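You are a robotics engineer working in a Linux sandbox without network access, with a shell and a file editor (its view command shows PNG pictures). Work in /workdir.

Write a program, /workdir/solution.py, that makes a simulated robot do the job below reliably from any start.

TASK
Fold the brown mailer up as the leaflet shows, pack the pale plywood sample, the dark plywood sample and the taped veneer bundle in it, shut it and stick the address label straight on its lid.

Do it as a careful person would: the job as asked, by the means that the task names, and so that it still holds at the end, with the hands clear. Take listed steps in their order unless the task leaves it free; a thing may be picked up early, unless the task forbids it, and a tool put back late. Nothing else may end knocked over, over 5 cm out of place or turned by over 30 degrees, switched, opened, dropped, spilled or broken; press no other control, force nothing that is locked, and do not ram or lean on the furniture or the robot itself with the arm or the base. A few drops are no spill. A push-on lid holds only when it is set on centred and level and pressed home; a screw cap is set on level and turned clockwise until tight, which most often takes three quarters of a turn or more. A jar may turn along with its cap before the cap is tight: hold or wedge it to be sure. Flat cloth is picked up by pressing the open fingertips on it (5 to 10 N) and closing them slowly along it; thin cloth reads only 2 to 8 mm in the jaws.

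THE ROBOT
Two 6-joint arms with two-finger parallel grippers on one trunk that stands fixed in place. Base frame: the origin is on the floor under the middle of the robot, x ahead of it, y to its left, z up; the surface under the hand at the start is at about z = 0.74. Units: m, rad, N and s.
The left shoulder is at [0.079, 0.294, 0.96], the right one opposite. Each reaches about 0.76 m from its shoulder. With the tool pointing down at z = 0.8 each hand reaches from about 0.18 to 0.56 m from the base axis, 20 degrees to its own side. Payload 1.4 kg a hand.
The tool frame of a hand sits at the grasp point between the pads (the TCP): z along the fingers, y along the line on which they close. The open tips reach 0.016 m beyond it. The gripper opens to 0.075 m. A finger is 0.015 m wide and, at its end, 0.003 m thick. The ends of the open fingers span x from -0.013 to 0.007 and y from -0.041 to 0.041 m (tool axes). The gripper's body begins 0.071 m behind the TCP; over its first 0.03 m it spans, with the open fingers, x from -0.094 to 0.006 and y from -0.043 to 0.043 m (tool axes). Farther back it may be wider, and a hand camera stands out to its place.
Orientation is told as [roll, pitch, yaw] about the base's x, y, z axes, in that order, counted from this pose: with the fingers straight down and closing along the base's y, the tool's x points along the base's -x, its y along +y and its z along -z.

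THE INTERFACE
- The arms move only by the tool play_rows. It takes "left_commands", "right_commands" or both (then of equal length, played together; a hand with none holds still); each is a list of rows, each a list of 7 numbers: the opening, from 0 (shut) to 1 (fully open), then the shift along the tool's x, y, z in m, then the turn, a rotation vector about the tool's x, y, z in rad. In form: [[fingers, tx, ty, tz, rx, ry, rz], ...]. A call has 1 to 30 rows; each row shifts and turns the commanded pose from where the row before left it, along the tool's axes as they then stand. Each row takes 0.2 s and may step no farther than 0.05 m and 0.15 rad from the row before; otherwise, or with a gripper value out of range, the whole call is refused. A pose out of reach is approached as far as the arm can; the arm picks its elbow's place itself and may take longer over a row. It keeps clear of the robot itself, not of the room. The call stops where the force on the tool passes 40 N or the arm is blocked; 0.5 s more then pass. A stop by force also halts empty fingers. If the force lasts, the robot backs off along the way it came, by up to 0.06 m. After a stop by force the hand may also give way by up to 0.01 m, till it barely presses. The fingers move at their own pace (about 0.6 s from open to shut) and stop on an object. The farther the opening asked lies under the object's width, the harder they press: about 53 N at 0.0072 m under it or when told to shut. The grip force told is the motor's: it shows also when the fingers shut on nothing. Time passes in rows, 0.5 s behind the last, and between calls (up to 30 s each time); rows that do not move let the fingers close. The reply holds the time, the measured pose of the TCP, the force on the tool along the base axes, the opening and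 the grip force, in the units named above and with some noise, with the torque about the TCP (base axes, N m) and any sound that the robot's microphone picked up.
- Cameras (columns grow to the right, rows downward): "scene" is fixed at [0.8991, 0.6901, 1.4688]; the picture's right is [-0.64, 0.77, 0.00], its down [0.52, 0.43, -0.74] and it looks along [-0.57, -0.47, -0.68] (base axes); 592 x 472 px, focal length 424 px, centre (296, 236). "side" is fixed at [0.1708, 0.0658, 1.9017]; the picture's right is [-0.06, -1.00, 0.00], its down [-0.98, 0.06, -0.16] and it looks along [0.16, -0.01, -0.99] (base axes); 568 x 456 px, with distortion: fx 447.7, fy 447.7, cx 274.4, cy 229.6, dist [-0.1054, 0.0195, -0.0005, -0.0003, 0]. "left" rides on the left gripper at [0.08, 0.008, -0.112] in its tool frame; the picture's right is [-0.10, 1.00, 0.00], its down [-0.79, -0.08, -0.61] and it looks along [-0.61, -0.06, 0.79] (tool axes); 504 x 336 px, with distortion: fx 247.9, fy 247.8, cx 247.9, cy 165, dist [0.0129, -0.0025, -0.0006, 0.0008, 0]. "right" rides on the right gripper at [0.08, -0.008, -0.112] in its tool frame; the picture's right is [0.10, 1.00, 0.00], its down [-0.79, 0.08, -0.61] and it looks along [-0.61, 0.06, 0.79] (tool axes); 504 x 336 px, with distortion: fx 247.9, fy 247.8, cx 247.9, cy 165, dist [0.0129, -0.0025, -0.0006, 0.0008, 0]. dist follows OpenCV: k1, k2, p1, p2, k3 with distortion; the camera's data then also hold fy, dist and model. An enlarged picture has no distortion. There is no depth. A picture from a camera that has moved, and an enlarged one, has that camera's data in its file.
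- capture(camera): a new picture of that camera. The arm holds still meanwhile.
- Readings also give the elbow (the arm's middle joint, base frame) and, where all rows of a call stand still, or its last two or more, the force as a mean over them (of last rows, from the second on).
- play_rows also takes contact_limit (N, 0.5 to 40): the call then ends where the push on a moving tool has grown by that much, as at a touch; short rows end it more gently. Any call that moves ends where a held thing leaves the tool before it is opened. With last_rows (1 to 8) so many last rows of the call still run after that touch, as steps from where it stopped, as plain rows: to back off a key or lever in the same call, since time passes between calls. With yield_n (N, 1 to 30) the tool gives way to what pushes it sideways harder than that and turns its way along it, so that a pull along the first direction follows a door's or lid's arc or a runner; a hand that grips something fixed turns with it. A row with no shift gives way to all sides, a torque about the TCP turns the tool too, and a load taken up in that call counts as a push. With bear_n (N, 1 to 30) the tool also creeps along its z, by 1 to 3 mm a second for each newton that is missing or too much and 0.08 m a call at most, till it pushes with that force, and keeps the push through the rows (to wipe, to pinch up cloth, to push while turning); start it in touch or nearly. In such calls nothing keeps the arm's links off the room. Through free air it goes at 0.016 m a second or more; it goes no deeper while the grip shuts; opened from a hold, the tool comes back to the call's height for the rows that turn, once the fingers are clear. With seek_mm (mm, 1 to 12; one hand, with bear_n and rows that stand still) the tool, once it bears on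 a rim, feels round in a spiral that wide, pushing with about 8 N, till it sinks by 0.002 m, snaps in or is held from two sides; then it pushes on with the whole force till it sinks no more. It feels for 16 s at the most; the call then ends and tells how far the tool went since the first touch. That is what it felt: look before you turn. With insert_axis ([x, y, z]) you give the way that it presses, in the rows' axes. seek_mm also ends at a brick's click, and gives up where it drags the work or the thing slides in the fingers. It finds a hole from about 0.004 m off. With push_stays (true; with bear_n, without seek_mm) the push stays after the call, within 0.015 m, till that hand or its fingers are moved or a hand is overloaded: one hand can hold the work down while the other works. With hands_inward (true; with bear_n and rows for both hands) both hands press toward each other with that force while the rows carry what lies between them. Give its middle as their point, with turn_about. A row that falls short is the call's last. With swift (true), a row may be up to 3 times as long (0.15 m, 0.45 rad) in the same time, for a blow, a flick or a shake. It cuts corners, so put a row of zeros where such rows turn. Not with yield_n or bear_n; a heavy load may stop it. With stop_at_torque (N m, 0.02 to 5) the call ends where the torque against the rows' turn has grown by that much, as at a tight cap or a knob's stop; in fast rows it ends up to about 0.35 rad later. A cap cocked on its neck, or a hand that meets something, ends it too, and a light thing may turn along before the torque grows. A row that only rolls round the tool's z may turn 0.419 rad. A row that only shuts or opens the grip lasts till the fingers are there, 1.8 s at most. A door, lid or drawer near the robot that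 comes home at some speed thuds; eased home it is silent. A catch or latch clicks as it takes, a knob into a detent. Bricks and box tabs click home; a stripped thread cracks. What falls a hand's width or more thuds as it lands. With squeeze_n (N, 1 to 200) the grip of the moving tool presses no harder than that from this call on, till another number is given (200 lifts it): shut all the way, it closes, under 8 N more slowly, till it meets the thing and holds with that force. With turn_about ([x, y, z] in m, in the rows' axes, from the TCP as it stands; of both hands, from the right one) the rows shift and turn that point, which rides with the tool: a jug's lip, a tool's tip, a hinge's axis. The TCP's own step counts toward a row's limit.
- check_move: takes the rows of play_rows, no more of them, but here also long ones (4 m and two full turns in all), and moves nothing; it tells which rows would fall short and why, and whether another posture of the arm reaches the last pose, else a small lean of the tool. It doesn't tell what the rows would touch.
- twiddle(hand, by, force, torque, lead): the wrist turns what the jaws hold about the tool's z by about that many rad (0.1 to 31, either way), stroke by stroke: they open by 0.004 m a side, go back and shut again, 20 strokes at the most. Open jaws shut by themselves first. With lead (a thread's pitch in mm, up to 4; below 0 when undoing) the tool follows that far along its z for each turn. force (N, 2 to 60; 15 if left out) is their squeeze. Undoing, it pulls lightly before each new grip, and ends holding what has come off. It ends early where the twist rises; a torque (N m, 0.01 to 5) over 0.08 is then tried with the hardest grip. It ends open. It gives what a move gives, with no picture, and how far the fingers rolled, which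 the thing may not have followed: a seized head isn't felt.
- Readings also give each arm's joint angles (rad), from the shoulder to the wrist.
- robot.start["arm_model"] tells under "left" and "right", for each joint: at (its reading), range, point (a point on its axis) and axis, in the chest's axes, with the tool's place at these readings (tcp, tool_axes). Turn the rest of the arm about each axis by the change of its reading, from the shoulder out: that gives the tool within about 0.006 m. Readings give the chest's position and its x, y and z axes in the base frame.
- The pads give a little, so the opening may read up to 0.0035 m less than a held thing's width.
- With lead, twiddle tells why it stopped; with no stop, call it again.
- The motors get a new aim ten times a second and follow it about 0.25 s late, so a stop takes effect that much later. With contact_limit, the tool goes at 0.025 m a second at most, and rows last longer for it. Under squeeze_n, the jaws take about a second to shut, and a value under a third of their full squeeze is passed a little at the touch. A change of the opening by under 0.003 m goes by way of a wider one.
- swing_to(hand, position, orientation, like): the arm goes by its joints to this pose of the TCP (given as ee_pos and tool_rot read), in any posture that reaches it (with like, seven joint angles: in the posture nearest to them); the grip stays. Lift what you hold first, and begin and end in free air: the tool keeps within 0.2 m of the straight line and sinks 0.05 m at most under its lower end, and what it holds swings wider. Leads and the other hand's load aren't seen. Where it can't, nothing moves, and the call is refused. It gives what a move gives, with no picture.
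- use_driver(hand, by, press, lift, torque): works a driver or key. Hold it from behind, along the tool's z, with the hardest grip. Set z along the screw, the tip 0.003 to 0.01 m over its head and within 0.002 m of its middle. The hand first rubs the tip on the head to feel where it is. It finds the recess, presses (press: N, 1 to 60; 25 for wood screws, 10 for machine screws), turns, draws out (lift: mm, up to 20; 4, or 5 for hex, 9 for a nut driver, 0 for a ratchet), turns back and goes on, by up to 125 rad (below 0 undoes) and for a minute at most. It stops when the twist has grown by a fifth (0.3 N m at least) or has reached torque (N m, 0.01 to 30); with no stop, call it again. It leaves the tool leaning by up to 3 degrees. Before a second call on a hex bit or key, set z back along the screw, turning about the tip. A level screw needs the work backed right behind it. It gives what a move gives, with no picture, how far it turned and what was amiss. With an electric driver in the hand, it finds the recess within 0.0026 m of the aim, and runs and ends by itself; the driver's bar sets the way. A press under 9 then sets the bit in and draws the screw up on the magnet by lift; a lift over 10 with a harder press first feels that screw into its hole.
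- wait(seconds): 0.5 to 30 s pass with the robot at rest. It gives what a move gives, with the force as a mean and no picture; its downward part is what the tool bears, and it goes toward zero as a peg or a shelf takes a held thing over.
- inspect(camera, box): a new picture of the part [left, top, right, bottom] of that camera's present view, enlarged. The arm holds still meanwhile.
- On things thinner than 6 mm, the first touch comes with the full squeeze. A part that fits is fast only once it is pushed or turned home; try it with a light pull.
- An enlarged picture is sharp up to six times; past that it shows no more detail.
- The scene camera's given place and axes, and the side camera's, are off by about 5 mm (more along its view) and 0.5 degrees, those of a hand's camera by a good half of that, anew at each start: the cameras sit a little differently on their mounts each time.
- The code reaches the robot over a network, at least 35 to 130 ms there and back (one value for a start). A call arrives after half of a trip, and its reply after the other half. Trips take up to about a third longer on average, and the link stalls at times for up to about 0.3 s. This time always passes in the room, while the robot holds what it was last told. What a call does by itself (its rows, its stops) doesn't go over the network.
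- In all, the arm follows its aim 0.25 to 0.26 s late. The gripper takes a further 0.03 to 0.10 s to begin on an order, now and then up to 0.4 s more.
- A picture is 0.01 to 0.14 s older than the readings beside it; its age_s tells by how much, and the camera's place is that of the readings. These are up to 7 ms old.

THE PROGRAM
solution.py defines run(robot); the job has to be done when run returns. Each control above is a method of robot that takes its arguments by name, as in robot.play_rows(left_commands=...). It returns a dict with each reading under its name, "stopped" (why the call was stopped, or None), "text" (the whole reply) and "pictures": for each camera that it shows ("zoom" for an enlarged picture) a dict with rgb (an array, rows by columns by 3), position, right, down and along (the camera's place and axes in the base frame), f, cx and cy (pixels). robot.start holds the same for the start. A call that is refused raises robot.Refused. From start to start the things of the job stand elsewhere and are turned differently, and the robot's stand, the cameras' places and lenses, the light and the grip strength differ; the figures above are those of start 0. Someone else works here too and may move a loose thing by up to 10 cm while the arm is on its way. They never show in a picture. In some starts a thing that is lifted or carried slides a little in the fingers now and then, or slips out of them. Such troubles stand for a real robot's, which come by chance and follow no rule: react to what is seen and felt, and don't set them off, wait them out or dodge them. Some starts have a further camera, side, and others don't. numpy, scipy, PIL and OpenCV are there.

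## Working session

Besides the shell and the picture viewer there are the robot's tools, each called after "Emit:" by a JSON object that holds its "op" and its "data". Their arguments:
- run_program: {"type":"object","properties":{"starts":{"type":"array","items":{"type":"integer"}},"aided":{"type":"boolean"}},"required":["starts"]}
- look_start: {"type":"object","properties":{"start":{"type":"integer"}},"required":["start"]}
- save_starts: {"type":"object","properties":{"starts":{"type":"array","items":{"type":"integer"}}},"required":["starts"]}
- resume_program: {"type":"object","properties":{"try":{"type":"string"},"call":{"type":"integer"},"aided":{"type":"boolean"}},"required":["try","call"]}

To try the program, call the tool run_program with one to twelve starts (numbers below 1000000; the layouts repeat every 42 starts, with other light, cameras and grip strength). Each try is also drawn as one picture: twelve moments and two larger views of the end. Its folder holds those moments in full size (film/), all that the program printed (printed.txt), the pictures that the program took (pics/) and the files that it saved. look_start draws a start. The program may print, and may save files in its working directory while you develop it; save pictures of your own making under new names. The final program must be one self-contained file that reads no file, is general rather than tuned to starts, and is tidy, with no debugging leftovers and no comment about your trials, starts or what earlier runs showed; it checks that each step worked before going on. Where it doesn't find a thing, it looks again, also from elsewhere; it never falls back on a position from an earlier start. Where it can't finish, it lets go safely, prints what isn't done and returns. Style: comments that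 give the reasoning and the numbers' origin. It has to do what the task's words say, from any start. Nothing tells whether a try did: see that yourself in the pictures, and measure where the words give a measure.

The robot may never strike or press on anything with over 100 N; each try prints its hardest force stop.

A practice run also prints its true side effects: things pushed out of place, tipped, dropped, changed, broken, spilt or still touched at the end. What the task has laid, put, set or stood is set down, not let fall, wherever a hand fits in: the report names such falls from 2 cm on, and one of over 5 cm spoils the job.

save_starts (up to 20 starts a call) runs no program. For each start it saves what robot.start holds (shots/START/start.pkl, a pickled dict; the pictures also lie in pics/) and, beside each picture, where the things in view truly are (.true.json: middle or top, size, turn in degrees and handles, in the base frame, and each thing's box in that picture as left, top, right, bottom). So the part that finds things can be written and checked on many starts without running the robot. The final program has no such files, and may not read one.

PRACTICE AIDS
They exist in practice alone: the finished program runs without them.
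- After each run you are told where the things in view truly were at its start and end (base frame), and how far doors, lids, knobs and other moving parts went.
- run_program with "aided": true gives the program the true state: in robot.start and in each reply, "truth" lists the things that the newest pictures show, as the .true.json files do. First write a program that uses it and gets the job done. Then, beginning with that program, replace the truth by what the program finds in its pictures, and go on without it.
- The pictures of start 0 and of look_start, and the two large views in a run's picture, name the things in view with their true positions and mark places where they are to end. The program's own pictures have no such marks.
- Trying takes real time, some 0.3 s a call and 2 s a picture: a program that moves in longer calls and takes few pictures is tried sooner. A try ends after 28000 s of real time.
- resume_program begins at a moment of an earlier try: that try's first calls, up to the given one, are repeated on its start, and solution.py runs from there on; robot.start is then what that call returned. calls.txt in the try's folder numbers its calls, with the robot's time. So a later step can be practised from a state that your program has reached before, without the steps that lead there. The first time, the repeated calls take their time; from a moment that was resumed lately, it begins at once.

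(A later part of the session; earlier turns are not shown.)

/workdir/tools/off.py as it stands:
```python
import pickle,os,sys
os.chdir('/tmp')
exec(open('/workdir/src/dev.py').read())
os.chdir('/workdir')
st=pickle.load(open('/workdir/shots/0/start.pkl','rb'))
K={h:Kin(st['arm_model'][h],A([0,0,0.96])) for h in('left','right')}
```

```bash
cd /workdir; cat src/ops.py | tail -n +216
```

```text
    if wt<25:
        f.push(ow,wt,iw,90,55,0,15); f.push(ow,wt,iw,45,55,0,15)
        for e in RAISE:
            if e[0]>ow: f.push(*e)
        for e in ROLL: f.push(*e[:3],e[3]+dr*(e[2]<60),*e[4:])
    else:
        for th,r,t,o,back,F in((ow,50,55,75,60,0),(ow,50,55,75,10,0),((ow+90)/2,48,55,75,0,1.5),(90,46,55,75,0,3),(90,42,40,68,0,3)):
            ang=bent(f.now,**{n+'ow':th}); x,_,z=on(ang,n+'ow',f.s*(103.3+r),0,0)*[f.s,1,1]+rot(Y,t)@[-o,0,back]; f.add(x,z,t,o,ang,-F*A([np.sin(rad(th)),-np.cos(rad(th))]))
        f.push(90,wt+5,iw+5,45 if iw>30 else 35,27,3)
        for e in REROLL if iw>30 else ROLL:
            if e[1]+e[2]>min(wt+iw+15,160): f.push(*e[:3],e[3]+dr*(e[2]<56),*e[4:])
    ang=f.stages[-1].ang; f.add(94,20,0,14,ang); f.add(88,85,0,24,ang); f.add(97.5,80,0,0,ang)
    return f.stages
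def roll(b,n,dr=-12,squeeze=60):
    other='rl'[n=='r']; state=lambda tag:log(tag,b.clicks-clicks,[b.real[n+k] for k in('ow','wt','iw')],b.real['bw'],b.real['fw'],a.opening)
    for handle,toll in[(by_front(87),0)] if b.ang[other+'ow']>80 else[(by_ear(other+'be',90),0),(by_ear(other+'be',87),12)]:
        plan=team(b,roll_stages(b,n,handle,dr),handle)
        if len(plan)>1: break
    yield plan[0]+toll
    cost,h,g,_,goals=plan; log('plan roll',n,round(cost,1),NAME[h],goals[-1].p,goals[-1].R[:,2],goals[-1].R[:,0],'hold',g.handle); clicks=b.clicks; a=b.arm[h]
    travel(b,h,goals[0],goals[0].g); hold(b,-h,g); b.go({h:goals[1]},v=15,squeeze_n=12); dF=0*Z; path=goals[2:-3]
    for i,e in enumerate(path,len(ROLL)-len(path)):
        for k in range(1+2*(i>1)):
            b.go({h:e.but(F=e.F+dF)},v=8,w=.07,tag=f'roll{i}'); free=[i<5,1,1]; need=b.need(h)*free; dF=dF*free+.6*need; dF*=min(1,6/(norm(dF)+1e-6))
            if norm(need)<1.5: break
        if b.at(h,e.pt)[2]>e.p[2]+15: raise Short('the fingers are caught on the side wall')
    shut,up,over=goals[-3:]
    for k in range(4):
        b.go({h:shut.but(g=0)},rows=3,hold=6,squeeze_n=squeeze if k<2 else 60); b.show('shut'); state('SHUT')
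        if a.opening<13: break
        b.go({h:shut.but(g=a.opening+4)},hold=1); state('EASED')
    doubled=6<a.opening<13
    for press,squeeze in((9,10),(16,18),(20,30))*doubled:
        b.go({h:shut.but(g=0)},hold=3,squeeze_n=squeeze); b.go({h:[shut.by(0,y,-z,g=0,F=-press*Z) for y,z in((8,2),(-8,4),(0,6))]},v=4,tag='slide'); state('SLID')
        if b.clicks>clicks: break
    b.go({h:shut.but(p=b.at(h,shut.pt))}); b.grip(h,24,squeeze_n=200); state('OPEN'); b.go({h:up},v=20,tag='up'); b.truth()
    if doubled and b.clicks==clicks:
        b.exact(h,over); b.go({h:over.by(0,0,-13)},v=5); b.go({h:over.by(0,0,-14,F=-22*Z)},tag='press'); pause(b,3); state('PRESSED'); b.go({h:[over.by(0,0,-13),over.by(0,0,15)]})
    unhold(b,-h,fast=b.clicks>clicks); state('ROLLED')
    if b.clicks>clicks: b.latched.add(n); b.ang=bent(b.ang,bw=84,fw=87,tilt=0,**{n+k:a for k,a in LATCHED.items()})
    else: b.ang=bent(b.ang,**{n+'ow':52,n+'wt':60,n+'iw':50})
def carry(b,P):
    """one hand takes the front wall from above and slides the mailer along the poses P"""
    Rw,t=fold(b.ang)['fw']; up=-Rw[:,1]; touch={'fw':60}
    goals=[G(Rw@[u,-103,1.5]+t,rot(Rw[:,2],beta)@frame(-up,cam*Rw[:,0]),26) for u in(30,-30) for beta in range(-50,51,10) for cam in(1,-1)]; best=(np.inf,)
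    for h in NAME:
        p=A([g.p for g in goals]); R=A([g.R for g in goals]); c=np.abs(R[:,:,2]@X); qs,_,cs=zip(*[rate(moved(b,pose),h,p,R,26,b.ang,touch) for pose in some(P)])
        c=c+np.max([*cs,*(rate(moved(b,pose),h,p-50*R[:,:,2],R,26,b.ang,touch)[2] for pose in P[[0,-1]])],0)+np.where(np.abs(np.diff(qs,axis=0)).max((0,2))>1.5,np.inf,0)
        if c.min()<best[0]: best=c.min(),h,goals[c.argmin()]
    yield best[0]
    c,h,g=best; log('plan carry',round(c,1),h,g.p,g.R[:,2],P[0],P[-1]); above=g.by(*-50*g.R[:,2]); alone(b,h); travel(b,h,above,g.g); b.go({h:g},v=12); b.grip(h,0,hold=3,squeeze_n=30); b.show('held')
    b.go({h:[b.into(g.but(g=0),p) for p in P]},v=15,w=.07,tag='carry',tries=0); b.set(*P[-1]); b.grip(h,g.g,squeeze_n=200); b.go({h:above},v=20,tag='up')
def cheapest(b,h,ways,like,touch):
    """ways[k][i] is the goal of way k at moment i; gives the cost of each way"""
    cost=A(like,float)
    for goals,t in zip(zip(*ways),touch): cost=cost+rate(b,h,A([g.p+g.R@(TIP-g.pt) for g in goals]),A([g.R for g in goals]),goals[0].g,b.ang,t)[2]
    return cost
SAMPLES=('first','second','third')
GRIPS=[(G([u,0,4+5*abs(np.sin(rad(beta)))],rot(Y,beta)@frame(-Z,cam*X),72),(beta/30)**2+abs(u)/15) for beta in range(-54,55,9) for cam in(1,-1) for u in(0,-14,14,-28,28)]
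def note(b,n,pose): b.things[n]=A(pose); b.blocks[n]=Block([*pose[:2],TABLE+9],pose[2],SAMPLE)
def takes(b,n):
    """for each hand the grips on sample n and their cost; the jaws may meet it askew, since it turns straight as they shut"""
    ways=[(i,b.into(g.but(R=rot(Z,skew)@g.R),b.things[n]),c+(skew/10)**2) for i,(g,c) in enumerate(GRIPS) for skew in(0,-14,14,-26,26)]; free={n:40,'table':15}
    return {h:(ways,cheapest(b,h,[[g,g.by(0,0,50)] for _,g,_ in ways],[c for *_,c in ways],[free]*2)) for h in NAME}
def plan_transfer(b,n,places):
    best=(np.inf,); free={n:40,'table':15}
    for h,(ways,first) in takes(b,n).items():
        for k in sorted(first.reshape(len(GRIPS),-1).argmin(1)+np.arange(0,len(ways),len(ways)//len(GRIPS)),key=first.item):
            if first[k]>=best[0]: break
            i,take,_=ways[k]; puts=[b.into(GRIPS[i][0],(*pose[:2],pose[2]+turn)).by(0,0,z,g=56) for pose,z,_ in places for turn in(0,180)]
            c=first[k]+cheapest(b,h,[[g,g.by(0,0,35),g.by(0,0,100-g.p[2])] for g in puts],[c for *_,c in places for _ in'ab'],[{**free,'base':15}]*3)
            if c.min()<best[0]: best=c.min(),h,take,puts[c.argmin()],places[c.argmin()//2]
    return best
def seek(b,n,views):
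    """looks for sample n in these views and notes where it is; gives how far that is from where it was, or None"""
    others=[p for k,p in b.things.items() if k not in(n,'label',*b.packed)]
    found=[p for p,_ in find_samples(views,footprint(b,4)) if all(norm((p-e)[:2])>40 for e in others)]
    for p in sorted(found,key=lambda p:norm((p-b.things[n])[:2])):
        p,share=max((fit_sample(views,p+u*rot(Z,p[2])@X) for u in(0,-20,20)),key=lambda e:e[1]); d=p-b.things[n]; log('seek',n,p,round(share,2))
        if share>.35: p[2]-=180*round(d[2]/180); note(b,n,p); return norm([*d[:2],.6*((d[2]+90)%180-90)])
def search(b,n):
    """looks for a sample that isn't where it was: round that place, then all over the table"""
    park(b)
    for spots in([b.things[n][:2]],[(x,y) for y in(430,200,-200,-430) for x in(330,540)]):
        if seek(b,n,[snap(b,c) for c in b.fixed]+list(gazes(b,spots,380))) is not None: return
    raise Short('a sample is nowhere to be seen')
def rake(b,n):
    """a sample that lies too far or too hemmed in to be gripped is pushed 60 mm by the shut fingers: toward the shoulder, or along one of its axes"""
    pose=b.things[n]; M=rot(Z,pose[2]); centre=A([*pose[:2],TABLE+8]); best=np.inf,; near={n:30,'table':15}
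    for h in NAME:
        toward=unit([60-pose[0],-300*h-pose[1],0]); far_end=max((M@[u,v,0] for u in(-36,36) for v in(-24,24)),key=lambda e:-e@toward)
        for d,at in[(toward,far_end)]+[(M@e,-M@(e*SAMPLE)) for e in(X,-X,Y,-Y)]:
            c=copy.copy(b); c.things=dict(b.things); c.blocks=dict(b.blocks); note(c,n,pose+60*d); cells=c.blocks[n].away(GRID+centre*Z)<8
            if(cells&(footprint(b)|(b.blocks['clutter'].table==0))).any() or any(k.away(GRID[cells]+centre*Z).min()==0 for m,k in b.blocks.items() if m!=n): continue
            then=min(20,*(e.min() for _,e in takes(c,n).values())); at=b.M.T@(centre+at-b.c); d=b.M.T@d
            tries=[G(at-24*d,R,0) for R in POSES[POSES[:,2,2]<-.6][::2]]; tilts=[3*(1+g.R[2,2])+3*max(0,g.R[:,2]@d) for g in tries]
            cost=then+cheapest(b,h,[[g.by(0,0,45),g,g.by(*85*d)] for g in tries],tilts,[near,near,{**near,n:999}])
            if cost.min()<best[0]: best=cost.min(),h,tries[cost.argmin()],d
    if len(best)==1: raise Short('a sample lies out of reach')
    cost,h,g,d=best; log('plan rake',cost,NAME[h],b.M@d); alone(b,h); travel(b,h,g.by(0,0,45),0); b.go({h:[g,g.by(*85*d)]},v=10,tag='rake'); b.go({h:g.by(*78*d+50*Z)}); note(b,n,pose+60*b.M@d)
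def transfer(b,n,places):
    """takes sample n across its width and sets it down at the best of these places (pose, height above the table, cost)"""
    for attempt in range(10):
        plan=plan_transfer(b,n,places)
        if len(plan)==1:
            if min(c.min() for _,c in takes(b,n).values())<np.inf: raise Short('no hand can carry a sample to its place')
            rake(b,n); search(b,n); continue
        cost,h,take,put,(pose,z,_)=plan; a=b.arm[h]; before=b.things[n]; log('transfer',n,round(cost,1),NAME[h],before,take.R[:,2],put.p); alone(b,h); travel(b,h,take.by(0,0,50),72)
        shift=seek(b,n,[snap(b,NAME[h])])
        if shift is None: search(b,n)
        if shift is None or shift>6: continue
        take=take.by(*b.M.T@[*(b.things[n]-before)[:2],0]); b.exact(h,take.by(0,0,24),2,v=15); b.go({h:take},v=15,tag='at'); b.grip(h,40,hold=3,squeeze_n=30); b.show('held')
        try:
            if not 43<a.opening<52: raise Short('the sample is not between the jaws')
            b.go({h:take.by(0,0,85,g=40)},v=25,tries=0); del b.blocks[n]; travel(b,h,put.by(0,0,95-z),load=58); b.exact(h,put.by(0,0,12,g=40),2,v=25,tries=0)
            if a.opening<43: raise Short('the sample slipped out')
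        except Short as e:
            log('RETRY',e); note(b,n,[*(b.c+b.M@b.at(h))[:2],before[2]]); g=b.goal(h); b.go({h:[g.but(g=72),g.by(0,0,max(0,90-g.p[2]),g=72)]},squeeze_n=200); search(b,n); continue
        b.go({h:put.but(g=40,F=-2*Z)},v=6,tag='down'); b.grip(h,58,squeeze_n=200); b.go({h:put.by(0,0,95-z,g=58)},v=25,tag='up')
        note(b,n,pose); return b.M.T@([*pose[:2],TABLE+z]-b.c)
    raise Short('a sample could not be picked up')
def outline_of(ang): return np.vstack([EDGE_AT[EDGE_PANEL==i][::3]@R.T+t for i,(R,t) in enumerate(list(fold(ang).values()))])
def routes(b):
    """ways to slide the mailer to poses that leave it room, the likelier ones first (Dijkstra on a lattice of poses); the first way is to stay"""
    step=A([20,20,6]); now=A([*b.c[:2],b.yaw]); lo=np.minimum(np.ceil(([280,-180,-140]-now)/step),0); hi=np.maximum(np.floor(([500,290,-40]-now)/step),0); yield now[None]
    P=now+step*np.stack(np.meshgrid(*map(np.arange,lo,hi+1),indexing='ij'),-1); E=outline_of(b.ang); cells=GRID+(TABLE+10)*Z
    def gap_to(names,below):
        gaps=np.min([b.blocks[n].away(cells) for n in names]+[999+0*cells[...,0]],0); gaps=gaps-CELL*cv2.distanceTransform((gaps==0).astype(np.uint8),cv2.DIST_L2,5)
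        return np.stack([lookup(gaps,P[:,:,k,None,:]*[1,1,0]+E[E[:,2]<below]@rot(Z,P[0,0,k,2]).T).min(-1) for k in range(P.shape[2])],-1)
    gap=np.minimum(gap_to(['clutter'],999),gap_to(['feeder','label'],110)); loose=sum(gap_to([n],45)<30 for n in SAMPLES if n in b.blocks); toll=1+loose+(np.maximum(30-gap,0)/6)**2
    index=np.arange(gap.size).reshape(gap.shape); graph=[]
    for d in A(list(np.ndindex(3,3,3)))[14:]-1:
        i,j=(index[tuple(slice(max(0,e),n+min(0,e)) for e,n in zip(s*d,gap.shape))].ravel() for s in(1,-1)); graph.append((norm(d)*(toll.flat[i]+toll.flat[j])/2,i,j))
    w,i,j=map(np.concatenate,zip(*graph)); start=index[tuple((-lo).astype(int))]; far,back=dijkstra(coo_matrix((w,(i,j)),shape=(gap.size,)*2),False,start,True)
    P=P.reshape(-1,3); gap=(gap+0*loose).ravel(); home=((P[:,0]-430)/30)**2+(P[:,1]/150)**2+((np.abs(P[:,2]+90)-16)/11)**2
    cost=home+far/15+.4*np.ravel(loose)+(np.maximum(70-gap,0)/25)**2+np.where(gap<14,np.inf,0); cost[np.abs((P-now)/step).max(1)<1.5]=np.inf
    for alike in(1.4,.5):
        left=cost.copy()
        while left.min()<40:
            way=[left.argmin()]; cost[way[0]]=np.inf; left[np.abs((P-P[way[0]])/step/[1,2,1]).max(1)<alike]=np.inf
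            while way[-1]!=start: way.append(back[way[-1]])
            W=P[way[::-1]]; W[1:-1]=(W[:-2]+W[1:-1]+W[2:])/3; yield W
def slide(b,way):
    """moves the mailer along this way, as far as one grip can take it"""
    for end in sorted({max(2,round(len(way)*u)) for u in(1,.8,.6,.45,.3,.15)},reverse=True):
        for step in[carry(b,way[:end])]*int(b.ang['fw']>55)+[haul(b,way[:end])]*int(b.ang['bw']<20):
            if next(step)<12: next(step,None); return way[end-1:]
    raise Short('no hand can slide the mailer')
def gaze(b,h,p,far,slant=25):
    """points the hand's camera at the place p (base frame) from this far, as steeply as the arm can; p comes to lie clear of the fingers in the picture"""
    Rm,pm=mount(h); R=b.M.T@POSES; ray=R@Rm@unit([0,-.1,1]); tips=b.M.T@(p-b.c)-far*ray+R@(TIP-pm); steep=deg(np.arccos(-ray[:,2])); k=np.flatnonzero(steep<50)
    q,B,c=rate(b,h,tips[k],R[k],75,b.ang); ok=c<np.inf
    if not ok.any(): raise Short('no view')
    c[ok]+=crowd(apart(B[ok],b.balls(-h))-30)+cramp(room(b,B[ok],b.ang)/2); c+=(steep[k]/slant)**2+(norm(q-b.arm[h].q,axis=1)/2.5)**2; i=k[c.argmin()]; travel(b,h,G(tips[i],R[i],75),75)
def gazes(b,spots,far,z=TABLE):
    """pictures of these places on the table, each by the hand on that side"""
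    for x,y in spots:
        h=LEFT if y>0 else RIGHT
        try: gaze(b,h,A([x,y,z]),far)
        except Short: continue
        yield snap(b,NAME[h])
def snap(b,cam,part=None):
    """a picture with the camera's place corrected and the arms masked; with part, an enlargement that holds these points"""
    if part is not None:
        v=View(b.cams[cam]); h=RIGHT if cam=='right' else LEFT; a=b.arm[h]; size=A(v.rgb.shape[1::-1])
        U=v.pixel(part,v.moved(b.fixed[cam]) if cam in b.fixed else true_camera(h,a.qm,a.play,a.cal)); lo=np.clip(U.min(0),0,size-60); hi=np.clip(U.max(0),lo+59,size-1)
        b.last={**b.last,**b.r.inspect(camera=cam,box=[int(e) for e in(*lo,*hi)])}; pic=b.last['pictures']['zoom']
    else: b.last={**b.last,**b.r.capture(camera=cam)}; pic=b.last['pictures'][cam]
    b.truth(); v=View(pic); v.pic=pic
    for h,a in b.arm.items():
        a.read(b.last)
        if cam==NAME[h]: v.q=read_joints(v,h); v.play=a.play; v.R,v.p=true_camera(h,v.q,a.play,a.cal)
    if cam in b.fixed: v.R,v.p=v.moved(b.fixed[cam])
    if part is not None: v.spread=np.r_[[rad(.08)]*3,1,1,1] if cam in b.fixed else np.r_[[rad(.2)]*3,1.5,1.5,1.5]
    mask_arms(v,{h:(a.qm+a.cal[:6],a.opening,a.cal[25:28]) for h,a in b.arm.items()}); return v
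```

```bash
cd /workdir; cat src/plan.py
```

```text
# ---- room for the hands ----
def half_planes(poly):
    hull=cv2.convexHull(A(poly,np.float32))[:,0]; d=np.roll(hull,-1,0)-hull; n=d[:,::-1]*[1,-1]/norm(d,axis=1)[:,None]
    return n.astype(np.float32),(n*hull).sum(1).astype(np.float32)
SIDES={n:half_planes(p[3]) for n,p in PANELS.items()}
# a finger as balls: x, z, radius (half its thickness there)
FINGER=A([(x,z,r) for z,r,xs in((6,2,(5,-9)),(-4,2.7,(4,-7,-16)),(-14,3.7,(3,-10,-22)),(-27,6.3,(1,-14,-28)),(-41,9.5,(-2,-20,-36)),(-55,11.5,(-5,-28,-52,-76))) for x in xs])
BODY=A([(x,y,-76,14) for x in(-80,-56,-32,-8) for y in(-31,0,31)]+[(-44,0,z,32) for z in(-108,-140,-172)]+[(82,0,-114,22),(50,0,-121,12),(20,0,-125,12)],float)
FOREARM=np.linspace(0,1,6)[:,None]; MOTOR=A([[45],[68]]); UPPER=A([[.5],[.75]])
RADIUS=np.r_[FINGER[:,2],FINGER[:,2],BODY[:,3],[34]*len(MOTOR),[38]*(len(FOREARM)+len(UPPER))].astype(np.float32)
BEHIND=TIP[2]-np.r_[FINGER[:,1],FINGER[:,1],BODY[:,2],[-180]*len(MOTOR),[-250]*(len(FOREARM)+len(UPPER))]
WANT=np.clip(.11*BEHIND,1,20).astype(np.float32)
BULK=BEHIND>50
def balls(h,q,opening):
    p,R,O,W=fk(h,q); f=np.vstack([np.c_[FINGER[:,0],s*(opening/2+FINGER[:,2]),FINGER[:,1]] for s in(1,-1)]+[BODY[:,:3]])
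    return np.concatenate([p[...,None,:]+f@np.swapaxes(R,-1,-2),O[...,4:5,:]-h*MOTOR*W[...,4:5,:],O[...,2:3,:]+FOREARM*(O[...,3:4,:]-O[...,2:3,:]),O[...,1:2,:]+UPPER*(O[...,2:3,:]-O[...,1:2,:])],-2).astype(np.float32)
class Block:
    def __init__(s,centre,yaw,half): s.c=A(centre,np.float32); s.R=rot(Z,yaw).astype(np.float32); s.half=A(half,np.float32)
    def away(s,P): return norm(np.maximum(np.abs((P-s.c)@s.R)-s.half,0),axis=-1)
CHEST=Block([0,0,885],0,[180,420,60])
def off_chest(h,q,opening):
    """the hand's clearance from the chest, as a share of what is wanted. The robot guards that by its own readings, so q is as read"""
    return ((CHEST.away(balls(h,q,opening))-RADIUS)/WANT)[...,BEHIND<200].min(-1)
def room(b,B,ang,touch=(),detail=False,metric=False):
    """the least clearance of each set of balls B, as a share of what is wanted; the finger ends may touch the panels in touch"""
    gaps={'table':B[...,2]-TABLE,**{n:k.away(B) for n,k in b.blocks.items()}}; P=B.reshape(-1,3).T
    for n,(R,t) in fold(ang).items():
        side,reach=SIDES[n]; W=b.M@R@np.c_[np.r_[side.T,[0*reach]],Z]; d=W.T.astype(np.float32)@P-((b.c+b.M@t)@W+[*reach,1.5]).astype(np.float32)[:,None]
        gaps[n]=(np.sqrt(np.maximum(d[:-1].max(0),0)**2+d[-1]**2)-1.5).reshape(B.shape[:-1])
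    for n in gaps.keys()&touch: gaps[n][...,BEHIND<touch[n]]=999
    if metric: return np.minimum.reduce(list(gaps.values())).min(-1)
    if detail: return {n:(round(float(((g-RADIUS)/WANT).min()),1),int(BEHIND[((g-RADIUS)/WANT).argmin()])) for n,g in gaps.items() if ((g-RADIUS)/WANT).min()<1}
    return ((np.minimum.reduce(list(gaps.values()))-RADIUS)/WANT).min(-1)
def apart(B,C,part=BULK):
    """the gap between each arm B[k] and the other arm C"""
    if not B.size: return np.zeros(B.shape[:-2])
    B=B[...,part,:]; C=C[part]; d=(B*B).sum(-1)[...,None]+(C*C).sum(-1)-2*B@C.T
    return (np.sqrt(np.maximum(d,0))-RADIUS[part,None]-RADIUS[part]).min((-1,-2))
def cramp(share): return np.where(share<.3,np.inf,4*np.maximum(1.3-share,0)**2)
def crowd(gap): return np.where(gap<25,np.inf,(np.maximum(70-gap,0)/25)**2)
def rate(b,h,p,R,opening,ang,touch=(),pt=TIP):
    """joint angles, balls and cost of poses with the tool point pt at p; the cost is infinite where the arm can't be"""
    R=b.M@R; q,m=ik(h,b.c+p@b.M.T-R@pt-b.arm[h].cal[25:28],R); qr=q-b.arm[h].cal[:6]; m=deg(np.minimum(np.minimum(qr-LIM[:,0],LIM[:,1]-qr).min(-1),m+.05))
    ok=m>4; B=np.zeros((len(q),len(RADIUS),3),np.float32); cost=np.full(len(q),np.inf)
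    if ok.any(): B[ok]=balls(h,q[ok],opening)+b.arm[h].cal[25:28].astype(np.float32); cost[ok]=cramp(room(b,B[ok],ang,touch))+(np.maximum(18-m[ok],0)/10)**2
    near=(cost<np.inf)&(B[:,BEHIND<200,0].min(-1,initial=999)<250)
    if near.any(): cost[near]+=cramp(off_chest(h,qr[near],opening))
    return q,B,cost
POSES=A([aim(t,az,r) for t in range(0,85,12) for az in np.arange(0,360,360/max(1,round(30*np.sin(rad(t))))) for r in range(0,360,15)])
class Stage:
    """a place of the finger tips, the creases' angles at that moment, and how much of the fingers may touch which panels"""
    fresh=False
    def __init__(s,p,ang,touch=(),opening=0,like=None): s.p=A(p,float); s.ang=ang; s.touch=touch; s.opening=opening; s.like=like
    def place(s,R): return s.p+0*R[:,0],s.like(R) if s.like else np.zeros(len(R))
END=A([(x,y*r,z,r) for x,z,r in [(5,13.5,1.4),(-2,13.5,1.4),*FINGER[:14]] for y in(1,-1)],np.float32)
class Contact(Stage):
    """the shut fingers lie against the outer face of panel n at its point x, y, or gap short of it, with their tip or else their flank"""
    def __init__(s,n,x,y,ang,gap=0,also=(),most=13):
        s.R,t=fold(ang)[n]; s.at=A([x,y,0]); s.n=s.R[:,2]; s.gap=gap; s.most=most
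        Stage.__init__(s,s.R@s.at+t,ang,{k:60 for k in(n,*also)})
    def off(s,R):
        L=(s.at+(END[:,:3]-TIP)@np.swapaxes(s.R.T@R,1,2)).astype(np.float32).reshape(-1,3); r=np.tile(END[:,3],len(R))
        over=np.any([(SIDES[k][0]@L[:,:2].T-SIDES[k][1][:,None]).max(0)<r for k in s.touch],0)
        return np.where(over,L[:,2]+r,0).reshape(len(R),-1).max(1,initial=0)
    def place(s,R): off=s.off(R); return s.p-(off+s.gap)[:,None]*s.n,np.where(off<s.most,(np.maximum(off-4,0)/(.3*s.most))**2,np.inf)
class Posed(Stage):
    """a stage of a few fixed ways of doing a step; goals has one goal for each way"""
    def __init__(s,goals,ang,touch=(),like=0): s.goals=goals; s.p=goals[0].p; s.ang=ang; s.touch=touch; s.opening=goals[0].g; s.like=like
def choices(b,h,stages):
    """for each stage the goals that this hand can take, their balls and cost, and the cost of coming from each goal of the stage before"""
    out=[]; before=None
    for s in stages:
        if isinstance(s,Posed): R=A([g.R for g in s.goals]); p=A([g.p+g.R@(TIP-g.pt) for g in s.goals]); like=s.like+np.zeros(len(R))
        else: R=POSES[ik(h,b.c+b.M@s.p-b.M@POSES@TIP,b.M@POSES)[1]>0]; p,like=s.place(R) if len(R) else(R[:,0],A([]))
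        k=np.flatnonzero(like<np.inf); q,B,c=rate(b,h,p[k],R[k],s.opening,s.ang,s.touch); c+=like[k]; keep=np.argsort(c)[:min(400,(c<np.inf).sum())]
        if not len(keep): return None
        k,q=k[keep],q[keep]; goals=[s.goals[i] if isinstance(s,Posed) else G(p[i],R[i],s.opening) for i in k]; step=None
        if s.fresh and before: step=np.zeros((len(before[0]),len(k)))
        elif before:
            turn=deg(np.arccos(np.clip((before[1].reshape(-1,9)@R[k].reshape(-1,9).T-1)/2,-1,1)))
            step=np.where(before[0][:,None]==k,0,np.inf) if isinstance(s,Posed) else np.where(turn<33,turn/30+(turn/25)**2,np.inf)
            swing=np.abs(before[2][:,None]-q[:,3:]).max(-1); step+=np.where(swing<1.2,(np.maximum(swing-.4,0)/.25)**2,np.inf)
        out.append((goals,B[keep],c[keep],step)); before=k,R[k],q[:,3:]
    return out
def chain(options,other=None,held=99):
    """the cheapest way through the stages (Viterbi): its cost and the goal at each"""
    total=None; back=[]
    for i,(_,B,c,step) in enumerate(options):
        if step is not None: t=total[:,None]+step; back.append(t.argmin(0)); c=c+t.min(0)
        if other is not None and i<held: ok=c<np.inf; c=c.copy(); c[ok]+=crowd(apart(B[ok],other))
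        total=c
    way=[total.argmin()]
    for j in back[::-1]: way.append(j[way[-1]])
    return total.min(),[o[0][i] for o,i in zip(options,way[::-1])]
SPOTS=A([(x,y,4.5) for x in(-66,-44,-22,0,22,44,66) for y in(-44,-22,0,22,33,44)])
LEAN=A([aim(t,az,r) for t in(0,14,26,36,46,52) for az in range(0,360,15) for r in(0,180) if t or not r]); LEANS={o:LEAN for o in(40,56,72)}
def holders(b,h,stages,near,most=40):
    """ways for a hand to press on the base through these stages, the better and unlike ones first"""
    found=[]; angs=list({str(s.ang):s.ang for s in stages}.values()); angs.sort(key=lambda a:-sum(a.values())); angs.append({n:a+20*(n[1:] in('fe','be') and a>45) for n,a in angs[0].items()}); tips=A([b.c+b.M@s.p for s in stages],np.float32)
    for o,R in LEANS.items():
        p=np.repeat(SPOTS,len(R),0); R=np.tile(R,(len(SPOTS),1,1)); q,B,c=rate(b,h,p,R,o,angs[0],{'base':20}); worst=np.zeros(len(c))
        c+=near(p,o)+(1+R[:,2,2])*8; ok=np.flatnonzero(c<np.inf)
        c[ok]+=(np.maximum(110-(norm(B[ok][:,BULK,None]-tips,axis=-1).min(-1)-RADIUS[BULK]).min(-1),0)/25)**2; ok=ok[np.argsort(c[ok])[:500]]
        for ang in angs: worst[ok]=np.maximum(worst[ok],cramp(room(b,B[ok],ang,{'base':20})))
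        found+=[(c[i]+2*worst[i],G(p[i],R[i],o),B[i]) for i in ok if worst[i]<np.inf]
    out=[]
    for f in sorted(found,key=lambda f:f[0]):
        if all(np.abs(f[2]-e[2])[BEHIND<200].max()>45 for e in out): out.append(f)
        if len(out)==most: break
    return out
class Handle:
    """a grip from above on the front wall or a back ear, by which that wall is set to the angles up"""
    def __init__(s,n,up,x,y,beta,cam): s.n,s.up,s.x,s.y,s.beta,s.cam=n,up,x,y,beta,cam; s.wall='fw' if n=='fw' else 'bw'
    def __repr__(s): return f'{s.n}/{s.x},{s.y}/{s.beta}/{s.cam}'
    def goal(s,ang,o=0,back=0,F=(0,0,0)):
        k=-1 if s.n=='fw' else 1; R,t=fold(ang)[s.n]; Q=rot(R[:,2],np.sign(s.x)*s.beta)@frame(-k*R[:,1],s.cam*R[:,0])
        g=G(R@[s.x,k*s.y,1.5]+t-back*Q[:,2],Q,o,F); g.handle=s; return g
    def states(s,ang):
        """the creases' angles on the way up"""
        steps=int(abs(s.up[s.wall]-ang[s.wall])/18)+1
        return [bent(ang,**{k:ang[k]+(a-ang[k])*i/steps for k,a in s.up.items()}) for i in range(steps+1)]
    def eased(s,ang):
        """the angles through which the wall is let back to where it will rest"""
        top=bent(ang,**s.up)
        if s.n=='fw': return [bent(top,fw=min(top['fw'],max(ang['fw'],87)))]*3
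        return [bent(top,bw=a) for a in np.linspace(top['bw'],max(ang['bw'],sprung(top['bw'])),3)]
    def path(s,ang,o=3):
        """pairs of goal and angles: above the grip, at it, up with the wall, and away again"""
        A0,*rest=s.states(ang)
        return [(s.goal(A0,28,d),A0) for d in(55,0)]+[(s.goal(e,o),e) for e in rest]+[(s.goal(e,28,55),e) for e in s.eased(ang)[::2]]
def handle_stages(ang,n,up):
    if n=='fw': spots=[(x,98,abs(x)/40-.8) for x in(-62,-32,32,62)]; betas=range(-50,51,10); upright=0
    else: s=1 if n[0]=='r' else -1; spots=[(s*132,98,0),(s*142,96,.2),(s*143,83,.5)]; upright=(ang['bw']+up['bw'])/2-90; betas=range(-130,31,5)
    ways,like=zip(*[(Handle(n,up,x,y,beta,cam),k+((beta-upright)/40)**2) for x,y,k in spots for beta in betas for cam in(1,-1) if abs(beta-upright)<60]); paths=[w.path(ang) for w in ways]
    return [Posed([p[i][0] for p in paths],e,{n:60},A(like)/len(paths[0])) for i,(_,e) in enumerate(paths[0])]
def handles(b,h,stages,n,up,most=30):
    """ways for a hand to hold the mailer from above by its front wall or a back ear, through these stages"""
    own=handle_stages(b.ang,n,up); rated=[rate(b,h,A([g.p for g in s.goals]),A([g.R for g in s.goals]),s.opening,s.ang,s.touch) for s in own]
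    B=rated[-3][1]; c=rated[-3][2].copy(); worst=np.max([r[2] for r in rated],0); ok=np.flatnonzero(worst<np.inf)
    if not len(ok): return []
    for ang in {str(s.ang):s.ang for s in stages}.values(): c[ok]=np.maximum(c[ok],cramp(room(b,B[ok],bent(ang,**up),{n:60})))
    c+=worst+own[0].like*len(own)
    return [(c[i],own[-3].goals[i],B[i]) for i in np.argsort(c)[:most] if c[i]<np.inf]
def by_front(angle): return 'fw',{'fw':angle,'tilt':0}
def by_ear(n,angle=90): return n,{'bw':angle,n:88}
def team(b,stages,near,best=(np.inf,),held=99):
    """which hand works and in what poses, and how the other holds the base down"""
    for h in NAME:
        options=choices(b,h,stages)
        if not options: continue
        alone=chain(options)[0]
        if alone>=best[0]: continue
        for c,g,B in holders(b,-h,stages[:held],near) if callable(near) else handles(b,-h,stages,*near):
            if c+alone>=best[0]: break
            total,Rs=chain(options,B,held)
            if c+total<best[0]: best=c+total,h,g,stages,Rs
    return best
def travel(b,h,g,opening=None,load=0):
    """takes a hand to a goal in free air: straight by the joints if that is clear, else by way of one or two other postures"""
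    a=b.arm[h]; R=b.M@g.R if isinstance(g,G) else None; o=a.g if opening is None else opening; rng=np.random.default_rng(0)
    q1=g if R is None else a.solve(b.c+b.M@g.p-R@g.pt,R,ik(h,b.c+b.M@g.p-R@g.pt,R)[0])[0]; other=b.balls(-h)
    def free(Q):
        B=balls(h,Q+a.cal[:6],max(o,a.g))+a.cal[25:28].astype(np.float32); share=np.minimum.reduce([room(b,B,b.ang),off_chest(h,Q,max(o,a.g)),(apart(B,other,BEHIND>15)-10)/45])
        if load:
            p,R,_,_=fk(h,Q+a.cal[:6]); L=(p+R@TIP+a.cal[25:28]).astype(np.float32)[...,None,:]+0*B; share=np.minimum(share,(room(b,L,b.ang,metric=True)-load)/10)
        return share
    ends=free(A([a.q,q1])); u=np.linspace(0,1,17)[1:-1,None,None]
    def clear(q0,q1,s0,s1):
        far=want*2.5*np.abs(q1-q0).max(-1); need=np.minimum(np.minimum(s0-.1+u[...,0]*far,s1-.1+(1-u[...,0])*far),want)
        return (free(q0+u*(q1-q0))>=need).all(0)
    d=lambda p,q:norm(p-q,axis=-1); way=None
    for want in(1.6,1.1,.7):
        if clear(a.q[None],q1[None],*ends)[0]: way=[q1]; break
        V=np.clip(a.q+rng.random((500,1))*(q1-a.q)+rng.normal(0,1,(500,6))*rng.uniform(.1,.7,(500,1))-[0,.2,.2,0,0,0],LIM[:,0]+.1,LIM[:,1]-.1)
        V=V[free(V)>want][:160]; first=clear(a.q,V,ends[0],2); last=clear(V,q1,2,ends[1])
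        pairs=sorted((d(a.q,V[i])+d(V[i],V[j])+d(V[j],q1)+.3*(i!=j),i,j) for i in np.flatnonzero(first) for j in np.flatnonzero(last))
        way=next(([V[i],V[j],q1] for _,i,j in pairs[:150] if i==j or clear(V[i][None],V[j][None],2,2)[0]),None)
        if way: break
    else: raise Blocked(f'no way {NAME[h]} {ends} {first.sum()} {last.sum()}')
    b.joints({h:way},o)
    if a.astray or np.abs(a.qm-a.q).max()>.025: b.anchor(h)
```

```bash
cd /workdir; c() { cut -c1-200; }; echo == 290; awk '/^STEP/{c++} c>=1' runs/071_start290/log.txt | grep -vE "^   fit|^seek|^anchor" | awk '/^plan haul/{p=1} p' | head -60 | c; echo == 320;  awk '/^STEP fold the back/{c++} c==1' runs/071_start320/log.txt | grep -v "^   fit" | c; echo == 323;  awk '/^plan haul/{p=1} p' runs/071_start323/log.txt | grep -v "^   fit" | c | head -50
```

```text
== 290
plan haul 0.0 right (1, 1, -1, 26) [ 399.8 -116.4  -21.9] [339.8 -63.1 -75.9]
shut 216.5 R[122 63 8] d[0 5 3] F[1 4 7] o53 box[0 -2 2]0/0 
tilt 217.9 R[122 68 7] d[0 0 2] F[0 2 9] o50 box[-1 -1 2]1/0 
clamp 219.3 R[122 64 6] d[0 -1 1] F[0 1 7] o43 box[0 0 2]1/0 
EAR 0 43.1
open 220.1 R[122 63 7] d[-1 1 1] F[-3 -3 1] o62 box[1 -1 1]0/0 
off 221.3 R[112 60 19] d[-2 -2 -5] F[3 5 -1] o62 box[0 -2 1]0/0 
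shut 227.4 R[122 63 7] d[1 5 2] F[-3 -2 7] o52 box[1 -1 2]0/0 
tilt 229.3 R[123 69 7] d[0 0 2] F[1 2 8] o52 
clamp 230.7 R[122 65 6] d[0 0 2] F[0 0 7] o43 
EAR 1 43.4
open 232.1 R[123 63 8] d[0 1 2] F[-2 -2 1] o62 box[1 -2 2]0/0 
off 233.3 R[113 60 19] d[-1 -1 -6] F[3 3 -2] o62 
shut 242.2 R[124 64 7] d[2 6 2] F[-5 -3 9] o54 box[2 -1 2]0/0 
tilt 244.1 R[124 68 7] d[2 0 2] F[0 0 10] o50 box[3 -1 2]0/0 
clamp 245.5 R[124 66 7] d[2 2 2] F[-1 0 6] o43 box[2 0 2]1/0 
EAR 2 42.8
open 246.8 R[126 69 6] d[4 7 0] F[-2 -2 -1] o62 box[4 0 2]0/0 
off 248.1 R[118 69 18] d[4 7 -6] F[3 3 -2] o62 box[4 0 1]0/0 
shut 258.1 R[120 63 8] d[-1 5 3] F[1 2 5] o54 box[2 -2 2]0/0 
tilt 260.2 R[120 68 8] d[-2 1 3] F[3 4 6] o51 
clamp 262.2 R[120 64 7] d[-2 0 2] F[0 0 3] o43 box[2 -2 1]0/0 
EAR 3 43.0
open 263.5 R[118 61 12] d[-5 -1 6] F[1 0 0] o62 box[2 -3 2]0/0 
off 264.7 R[109 59 26] d[-5 -3 2] F[2 2 0] o62 
RETRY ear slips
ANG 275.7 q0.95 [ 402. -118.  -22.]   err[ 1.7  1.8 -0.3] 
STEP crease the front wall 275.7
cost fw inf
  there [ 441.7  -98.2 -112.3] [] 3.9
plan haul 2.5 left (-1, 1, -1, 20) [ 401.7 -118.2  -22.3] [328.4 -64.9 -76.3]
shut 293.9 L[-122 60 7] d[0 2 3] F[-2 2 13] o57 box[-1 -1 2]-1/0 
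tilt 295.3 L[-122 63 7] d[0 -1 3] F[-4 3 12] o57 bw=3 lbe=5
clamp 296.7 L[-122 65 7] d[0 0 2] F[-3 1 8] o55 box[0 -1 2]-1/0 
tilt 298.1 L[-122 63 7] d[0 -1 2] F[-4 3 8] o55 box[0 -2 1]-1/0 bw=12 lbe=3
EAR 0 54.699999999999996
haul 302.6 L[-103 154 8] d[5 -2 0] F[-2 -1 1] o55 box[-83 15 3]-55/1 bw=8
bend 304.0 L[-113 69 12] d[9 4 1] F[-2 -1 1] o55 box[9 3 3]-1/1 bw=3 lbe=14 low=11
open 305.3 L[-115 70 9] d[6 7 -1] F[-3 -1 1] o62 box[10 -1 2]0/0 bw=-1 lbe=1 low=-0
off 306.5 L[-116 69 29] d[7 8 -2] F[2 2 -2] o62 
ANG 313.4 q0.96 [332. -72. -76.] lbe=2  err[1.5 2.6 0.3] 
plan haul 0.0 right (1, -1, 1, 26) [331.5 -72.4 -75.7] [ 441.7  -98.2 -112.3]
shut 328.5 R[123 -61 7] d[1 -3 2] F[3 -2 20] o57 box[3 -3 2]0/0 
tilt 329.9 R[124 -63 7] d[1 1 2] F[2 -3 16] o57 box[2 -3 2]0/0 fw=5 rfe=3
clamp 331.3 R[124 -65 6] d[2 0 1] F[3 -2 11] o55 rfe=1
tilt 332.7 R[124 -64 6] d[2 0 1] F[2 -5 10] o55 fw=14
EAR 0 54.6
haul 336.2 R[106 -18 9] d[-5 5 0] F[0 -2 0] o55 box[45 104 4]-36/1 fw=7 rfe=-2 row=-3 rwt=2
bend 337.6 R[108 -61 12] d[-13 3 1] F[1 -2 1] o55 box[-12 1 3]0/1 fw=3 rfe=9 row=8
open 338.9 R[109 -60 11] d[-11 2 0] F[0 0 0] o62 box[-11 1 4]0/1 fw=-1 rfe=4 row=1
off 340.1 R[115 -62 30] d[-9 0 0] F[-1 0 -2] o62 box[-6 -2 16]1/4 tilt=4
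ANG 346.2 q0.59 [ 429. -167. -103.] fw=10 bw=11 l=-12 tf=12 rbe=50 row=54 rlw=34 lfe=-2 lbe=-6 llw=-16  err[ 4.3 -1.8  0.6] tilt-13 fw+11 bw+13 l-12 tf+12 rbe+45 row+53 rlw+33 lbe-7 llw-16
ANG 346.2 q0.64 [ 429. -166. -104.] bw=10 l=-10 tf=10 rfe=6 rbe=48 row=55 rlw=32 lfe=-3 lbe=-3 llw=-12  err[ 4.1 -1.2  0.4] tilt-13 bw+12 l-10 tf+11 rfe+6 rbe+43 row+55 rlw+32 llw-12
ANG 388.6 q0.60 [ 428. -166. -104.] fw=10 bw=9 l=-7 rfe=40 rbe=44 row=57 rlw=38 lfe=-3  err[ 3.  -0.6  0.1] tilt-13 fw+11 bw+11 l-6 rfe+40 rbe+39 row+57 rlw+38 lfe-4
ANG 429.8 q0.60 [ 428. -165. -104.] bw=10 l=-6 rfe=40 rbe=40 row=69 rlw=38 lfe=-5  err[ 3.1 -0.4  0.1] tilt-13 bw+12 l-5 rfe+40 rbe+35 row+68 rlw+38 lfe-5
RETRY the mailer is not recognised
ANG 429.8 q0.56 [ 430. -167. -103.] bw=11 l=-12 tf=13 rfe=40 rbe=37 row=63 rlw=37 lfe=-2 lbe=-5 llw=-14  err[ 4.5 -1.8  0.6] tilt-13 bw+13 l-10 tf+13 rfe+40 rbe+32 row+63 rlw+36 lbe-6 llw-14
ANG 429.8 q0.65 [ 429. -166. -104.] bw=11 l=-10 tf=12 rfe=42 rbe=34 row=64 rlw=32 lfe=-3 lbe=-2 llw=-12  err[ 4.4 -1.2  0.4] tilt-13 bw+12 l-8 tf+12 rfe+42 rbe+29 row+63 rlw+32 llw-12
ANG 482.4 q0.60 [ 428. -166. -104.] bw=11 l=-7 rfe=44 rbe=35 row=71 rlw=37 lfe=-4  err[ 3.2 -0.6  0.2] tilt-13 bw+12 l-6 rfe+44 rbe+30 row+70 rlw+37 lfe-5
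ANG 524.6 q0.60 [ 428. -166. -104.] bw=11 l=-7 rfe=45 rbe=35 row=72 rlw=37 lfe=-5  err[ 3.3 -0.5  0.2] tilt-13 bw+13 l-6 rfe+45 rbe+30 row+72 rlw+37 lfe-5
== 320
STEP fold the back ears 391.6
cost rbe 3.9
plan rbe 3.9 right 143.0 hold fw/-32,98/0/1 [ 0.  -0.2 -1. ] 3
grab 406.7 L[-32 -65 36] d[0 0 -1] F[0 1 2] o2 box[-4 0 1]0/0 rfe=-8
handle 408.7 L[-32 -56 36] d[-1 0 -2] F[0 -3 12] o2 fw=100
lift 411.4 L[-33 -65 70] d[-2 0 -1] F[0 0 -1] o2 box[-3 -1 29]0/5 fw=79 tilt=5
in 412.7 R[176 91 12] d[0 4 1] F[0 1 1] 
in 413.7 R[153 90 6] d[8 2 -5] F[0 0 0] box[-6 -2 29]0/6 
lower 416.4 L[-36 -57 36] d[-2 -2 -2] F[0 -2 14] o2 box[-8 -1 2]1/0 fw=100 tilt=0
in 417.6 R[139 90 17] d[-4 2 4] F[-1 0 2] 
rbe34r42x0 418.9 R[121 92 43] d[-11 4 11] F[1 -1 -1] 
rbe73r47x-1 420.5 R[95 90 55] d[-8 2 9] F[1 0 -1] 
rbe99r54x-1 421.7 R[78 91 48] d[-2 3 0] F[1 0 0] 
rbe119r51x-1 423.0 R[72 90 31] d[4 2 -4] F[3 1 1] 
rbe138r40x-1 424.0 R[67 91 25] d[2 3 -3] F[0 1 2] 
top 432.6 L[-36 -57 35] d[-2 -2 -3] F[0 -1 12] o2 R[67 91 25] d[2 3 -3] F[0 1 2] 
out 434.7 R[116 87 47] d[0 1 2] F[-1 0 -2] box[-8 -1 2]0/0 
ease 437.8 L[-33 -65 36] d[-2 -2 -1] F[-1 1 0] o2 box[-6 -2 2]1/0 fw=87
ANG 449.3 q0.88 [ 351.   92. -135.] fw=84 rfe=-7 lfe=-7  err[-3.9 -0.5 -0.5] 
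== 323
plan haul 0.0 left (1, 1, -1, 26) [ 259.8   92.4 -109.6] [ 339.8  132.4 -127.6]
shut 170.8 L[122 65 6] d[0 7 1] F[-2 0 7] o54 box[-3 2 2]1/0 
tilt 172.7 L[122 71 6] d[0 4 1] F[-1 0 8] o55 box[-4 2 2]1/0 
clamp 174.6 L[121 67 6] d[-1 3 1] F[1 0 2] o43 box[-3 2 2]1/0 
EAR 0 43.2
open 175.9 L[124 67 9] d[1 5 3] F[0 -1 -1] o62 box[-3 1 1]1/0 
off 177.1 L[114 64 24] d[1 3 0] F[2 1 -1] o62 
shut 186.0 L[119 62 7] d[-3 4 2] F[1 2 3] o52 box[-6 -1 2]0/0 
tilt 187.8 L[120 67 7] d[-2 -2 2] F[2 3 5] o50 
clamp 189.2 L[118 64 7] d[-4 -1 2] F[2 1 2] o43 box[-5 1 2]0/0 
EAR 1 43.4
open 190.0 L[120 63 10] d[-3 1 3] F[0 -1 -2] o62 box[-6 -1 1]0/0 
off 191.2 L[111 60 29] d[-2 -1 4] F[2 2 -1] o62 
shut 197.4 L[121 63 6] d[-2 5 1] F[-1 0 7] o54 box[-5 1 2]0/0 
tilt 198.8 L[120 68 6] d[-1 1 2] F[1 2 8] o50 box[-5 1 2]1/0 
clamp 200.1 L[121 64 6] d[-1 0 1] F[-1 0 5] o43 
EAR 2 43.3
open 201.0 L[122 65 9] d[-1 3 3] F[-1 0 -1] o62 box[-5 0 2]0/0 
off 202.2 L[112 62 23] d[-2 0 -1] F[1 2 0] o62 
   !! stopped in row 1 (left hand): the held thing left the tool; the commanded pose is now the measured one
anchor 212.8 [0. 0. 0. 0. 0. 0.] [ 0.1  0.   0.1 -0.1  0.   0. ] 
anchor 213.6 [0. 0. 0. 0. 0. 0.] [0.1 0.  0.  0.1 0.  0.1] 
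shut 213.6 L[121 95 5] d[1 -1 0] F[0 -1 -1] o52 box[-4 0 2]0/0 
   q [-12.  12.  74.  86.  90.  -0.]
shut 214.6 L[120 63 6] d[-1 5 1] F[0 1 9] o52 
tilt 216.4 L[120 68 6] d[-2 -1 1] F[-1 -1 8] o51 
clamp 217.8 L[120 64 6] d[-2 -1 1] F[0 0 5] o43 box[-4 1 2]1/0 
EAR 3 43.3
open 218.6 L[122 65 8] d[-1 3 1] F[0 0 0] o63 box[-3 -1 1]0/0 
off 219.8 L[114 61 23] d[0 0 -1] F[1 2 -1] o63 
RETRY ear slips
ANG 228.3 q0.86 [ 258.   93. -110.]   err[-2.2 -3.   0.2] 
STEP crease the front wall 228.3
cost fw inf
  there [ 257.8   93.  -109.8] ['second'] inf
  there [ 397.8   53.  -103.8] ['second'] 8.6
  there [ 437.8   33.  -103.8] [] inf
  there [ 397.8   73.  -115.8] [] 5.8
plan haul 1.2 left (-1, 1, 1, 32) [ 257.8   93.  -109.8] [ 397.8   73.  -115.8]
shut 253.3 L[-119 66 6] d[2 8 1] F[-1 -2 7] o52 box[-4 1 2]0/0 
tilt 255.2 L[-120 70 6] d[2 1 1] F[0 1 7] o50 
clamp 256.6 L[-120 68 6] d[2 3 1] F[1 1 4] o43 box[-4 2 2]0/0 
EAR 0 43.2
open 257.9 L[-122 71 10] d[0 8 3] F[0 -1 -1] o63 box[-4 2 1]0/0 
off 259.1 L[-113 70 25] d[-1 8 1] F[-2 0 -2] o63 
shut 266.9 L[-119 64 6] d[4 6 1] F[-1 1 4] o56 box[-3 1 2]0/0 
tilt 268.2 L[-119 67 6] d[2 2 1] F[0 3 5] o56 box[-3 1 1]0/0 bw=6 lbe=4
clamp 269.6 L[-119 67 6] d[3 2 1] F[0 3 2] o55 
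tilt 270.8 L[-119 65 7] d[3 1 1] F[1 4 3] o55 box[-3 -2 1]0/0 bw=13
EAR 1 54.9
```

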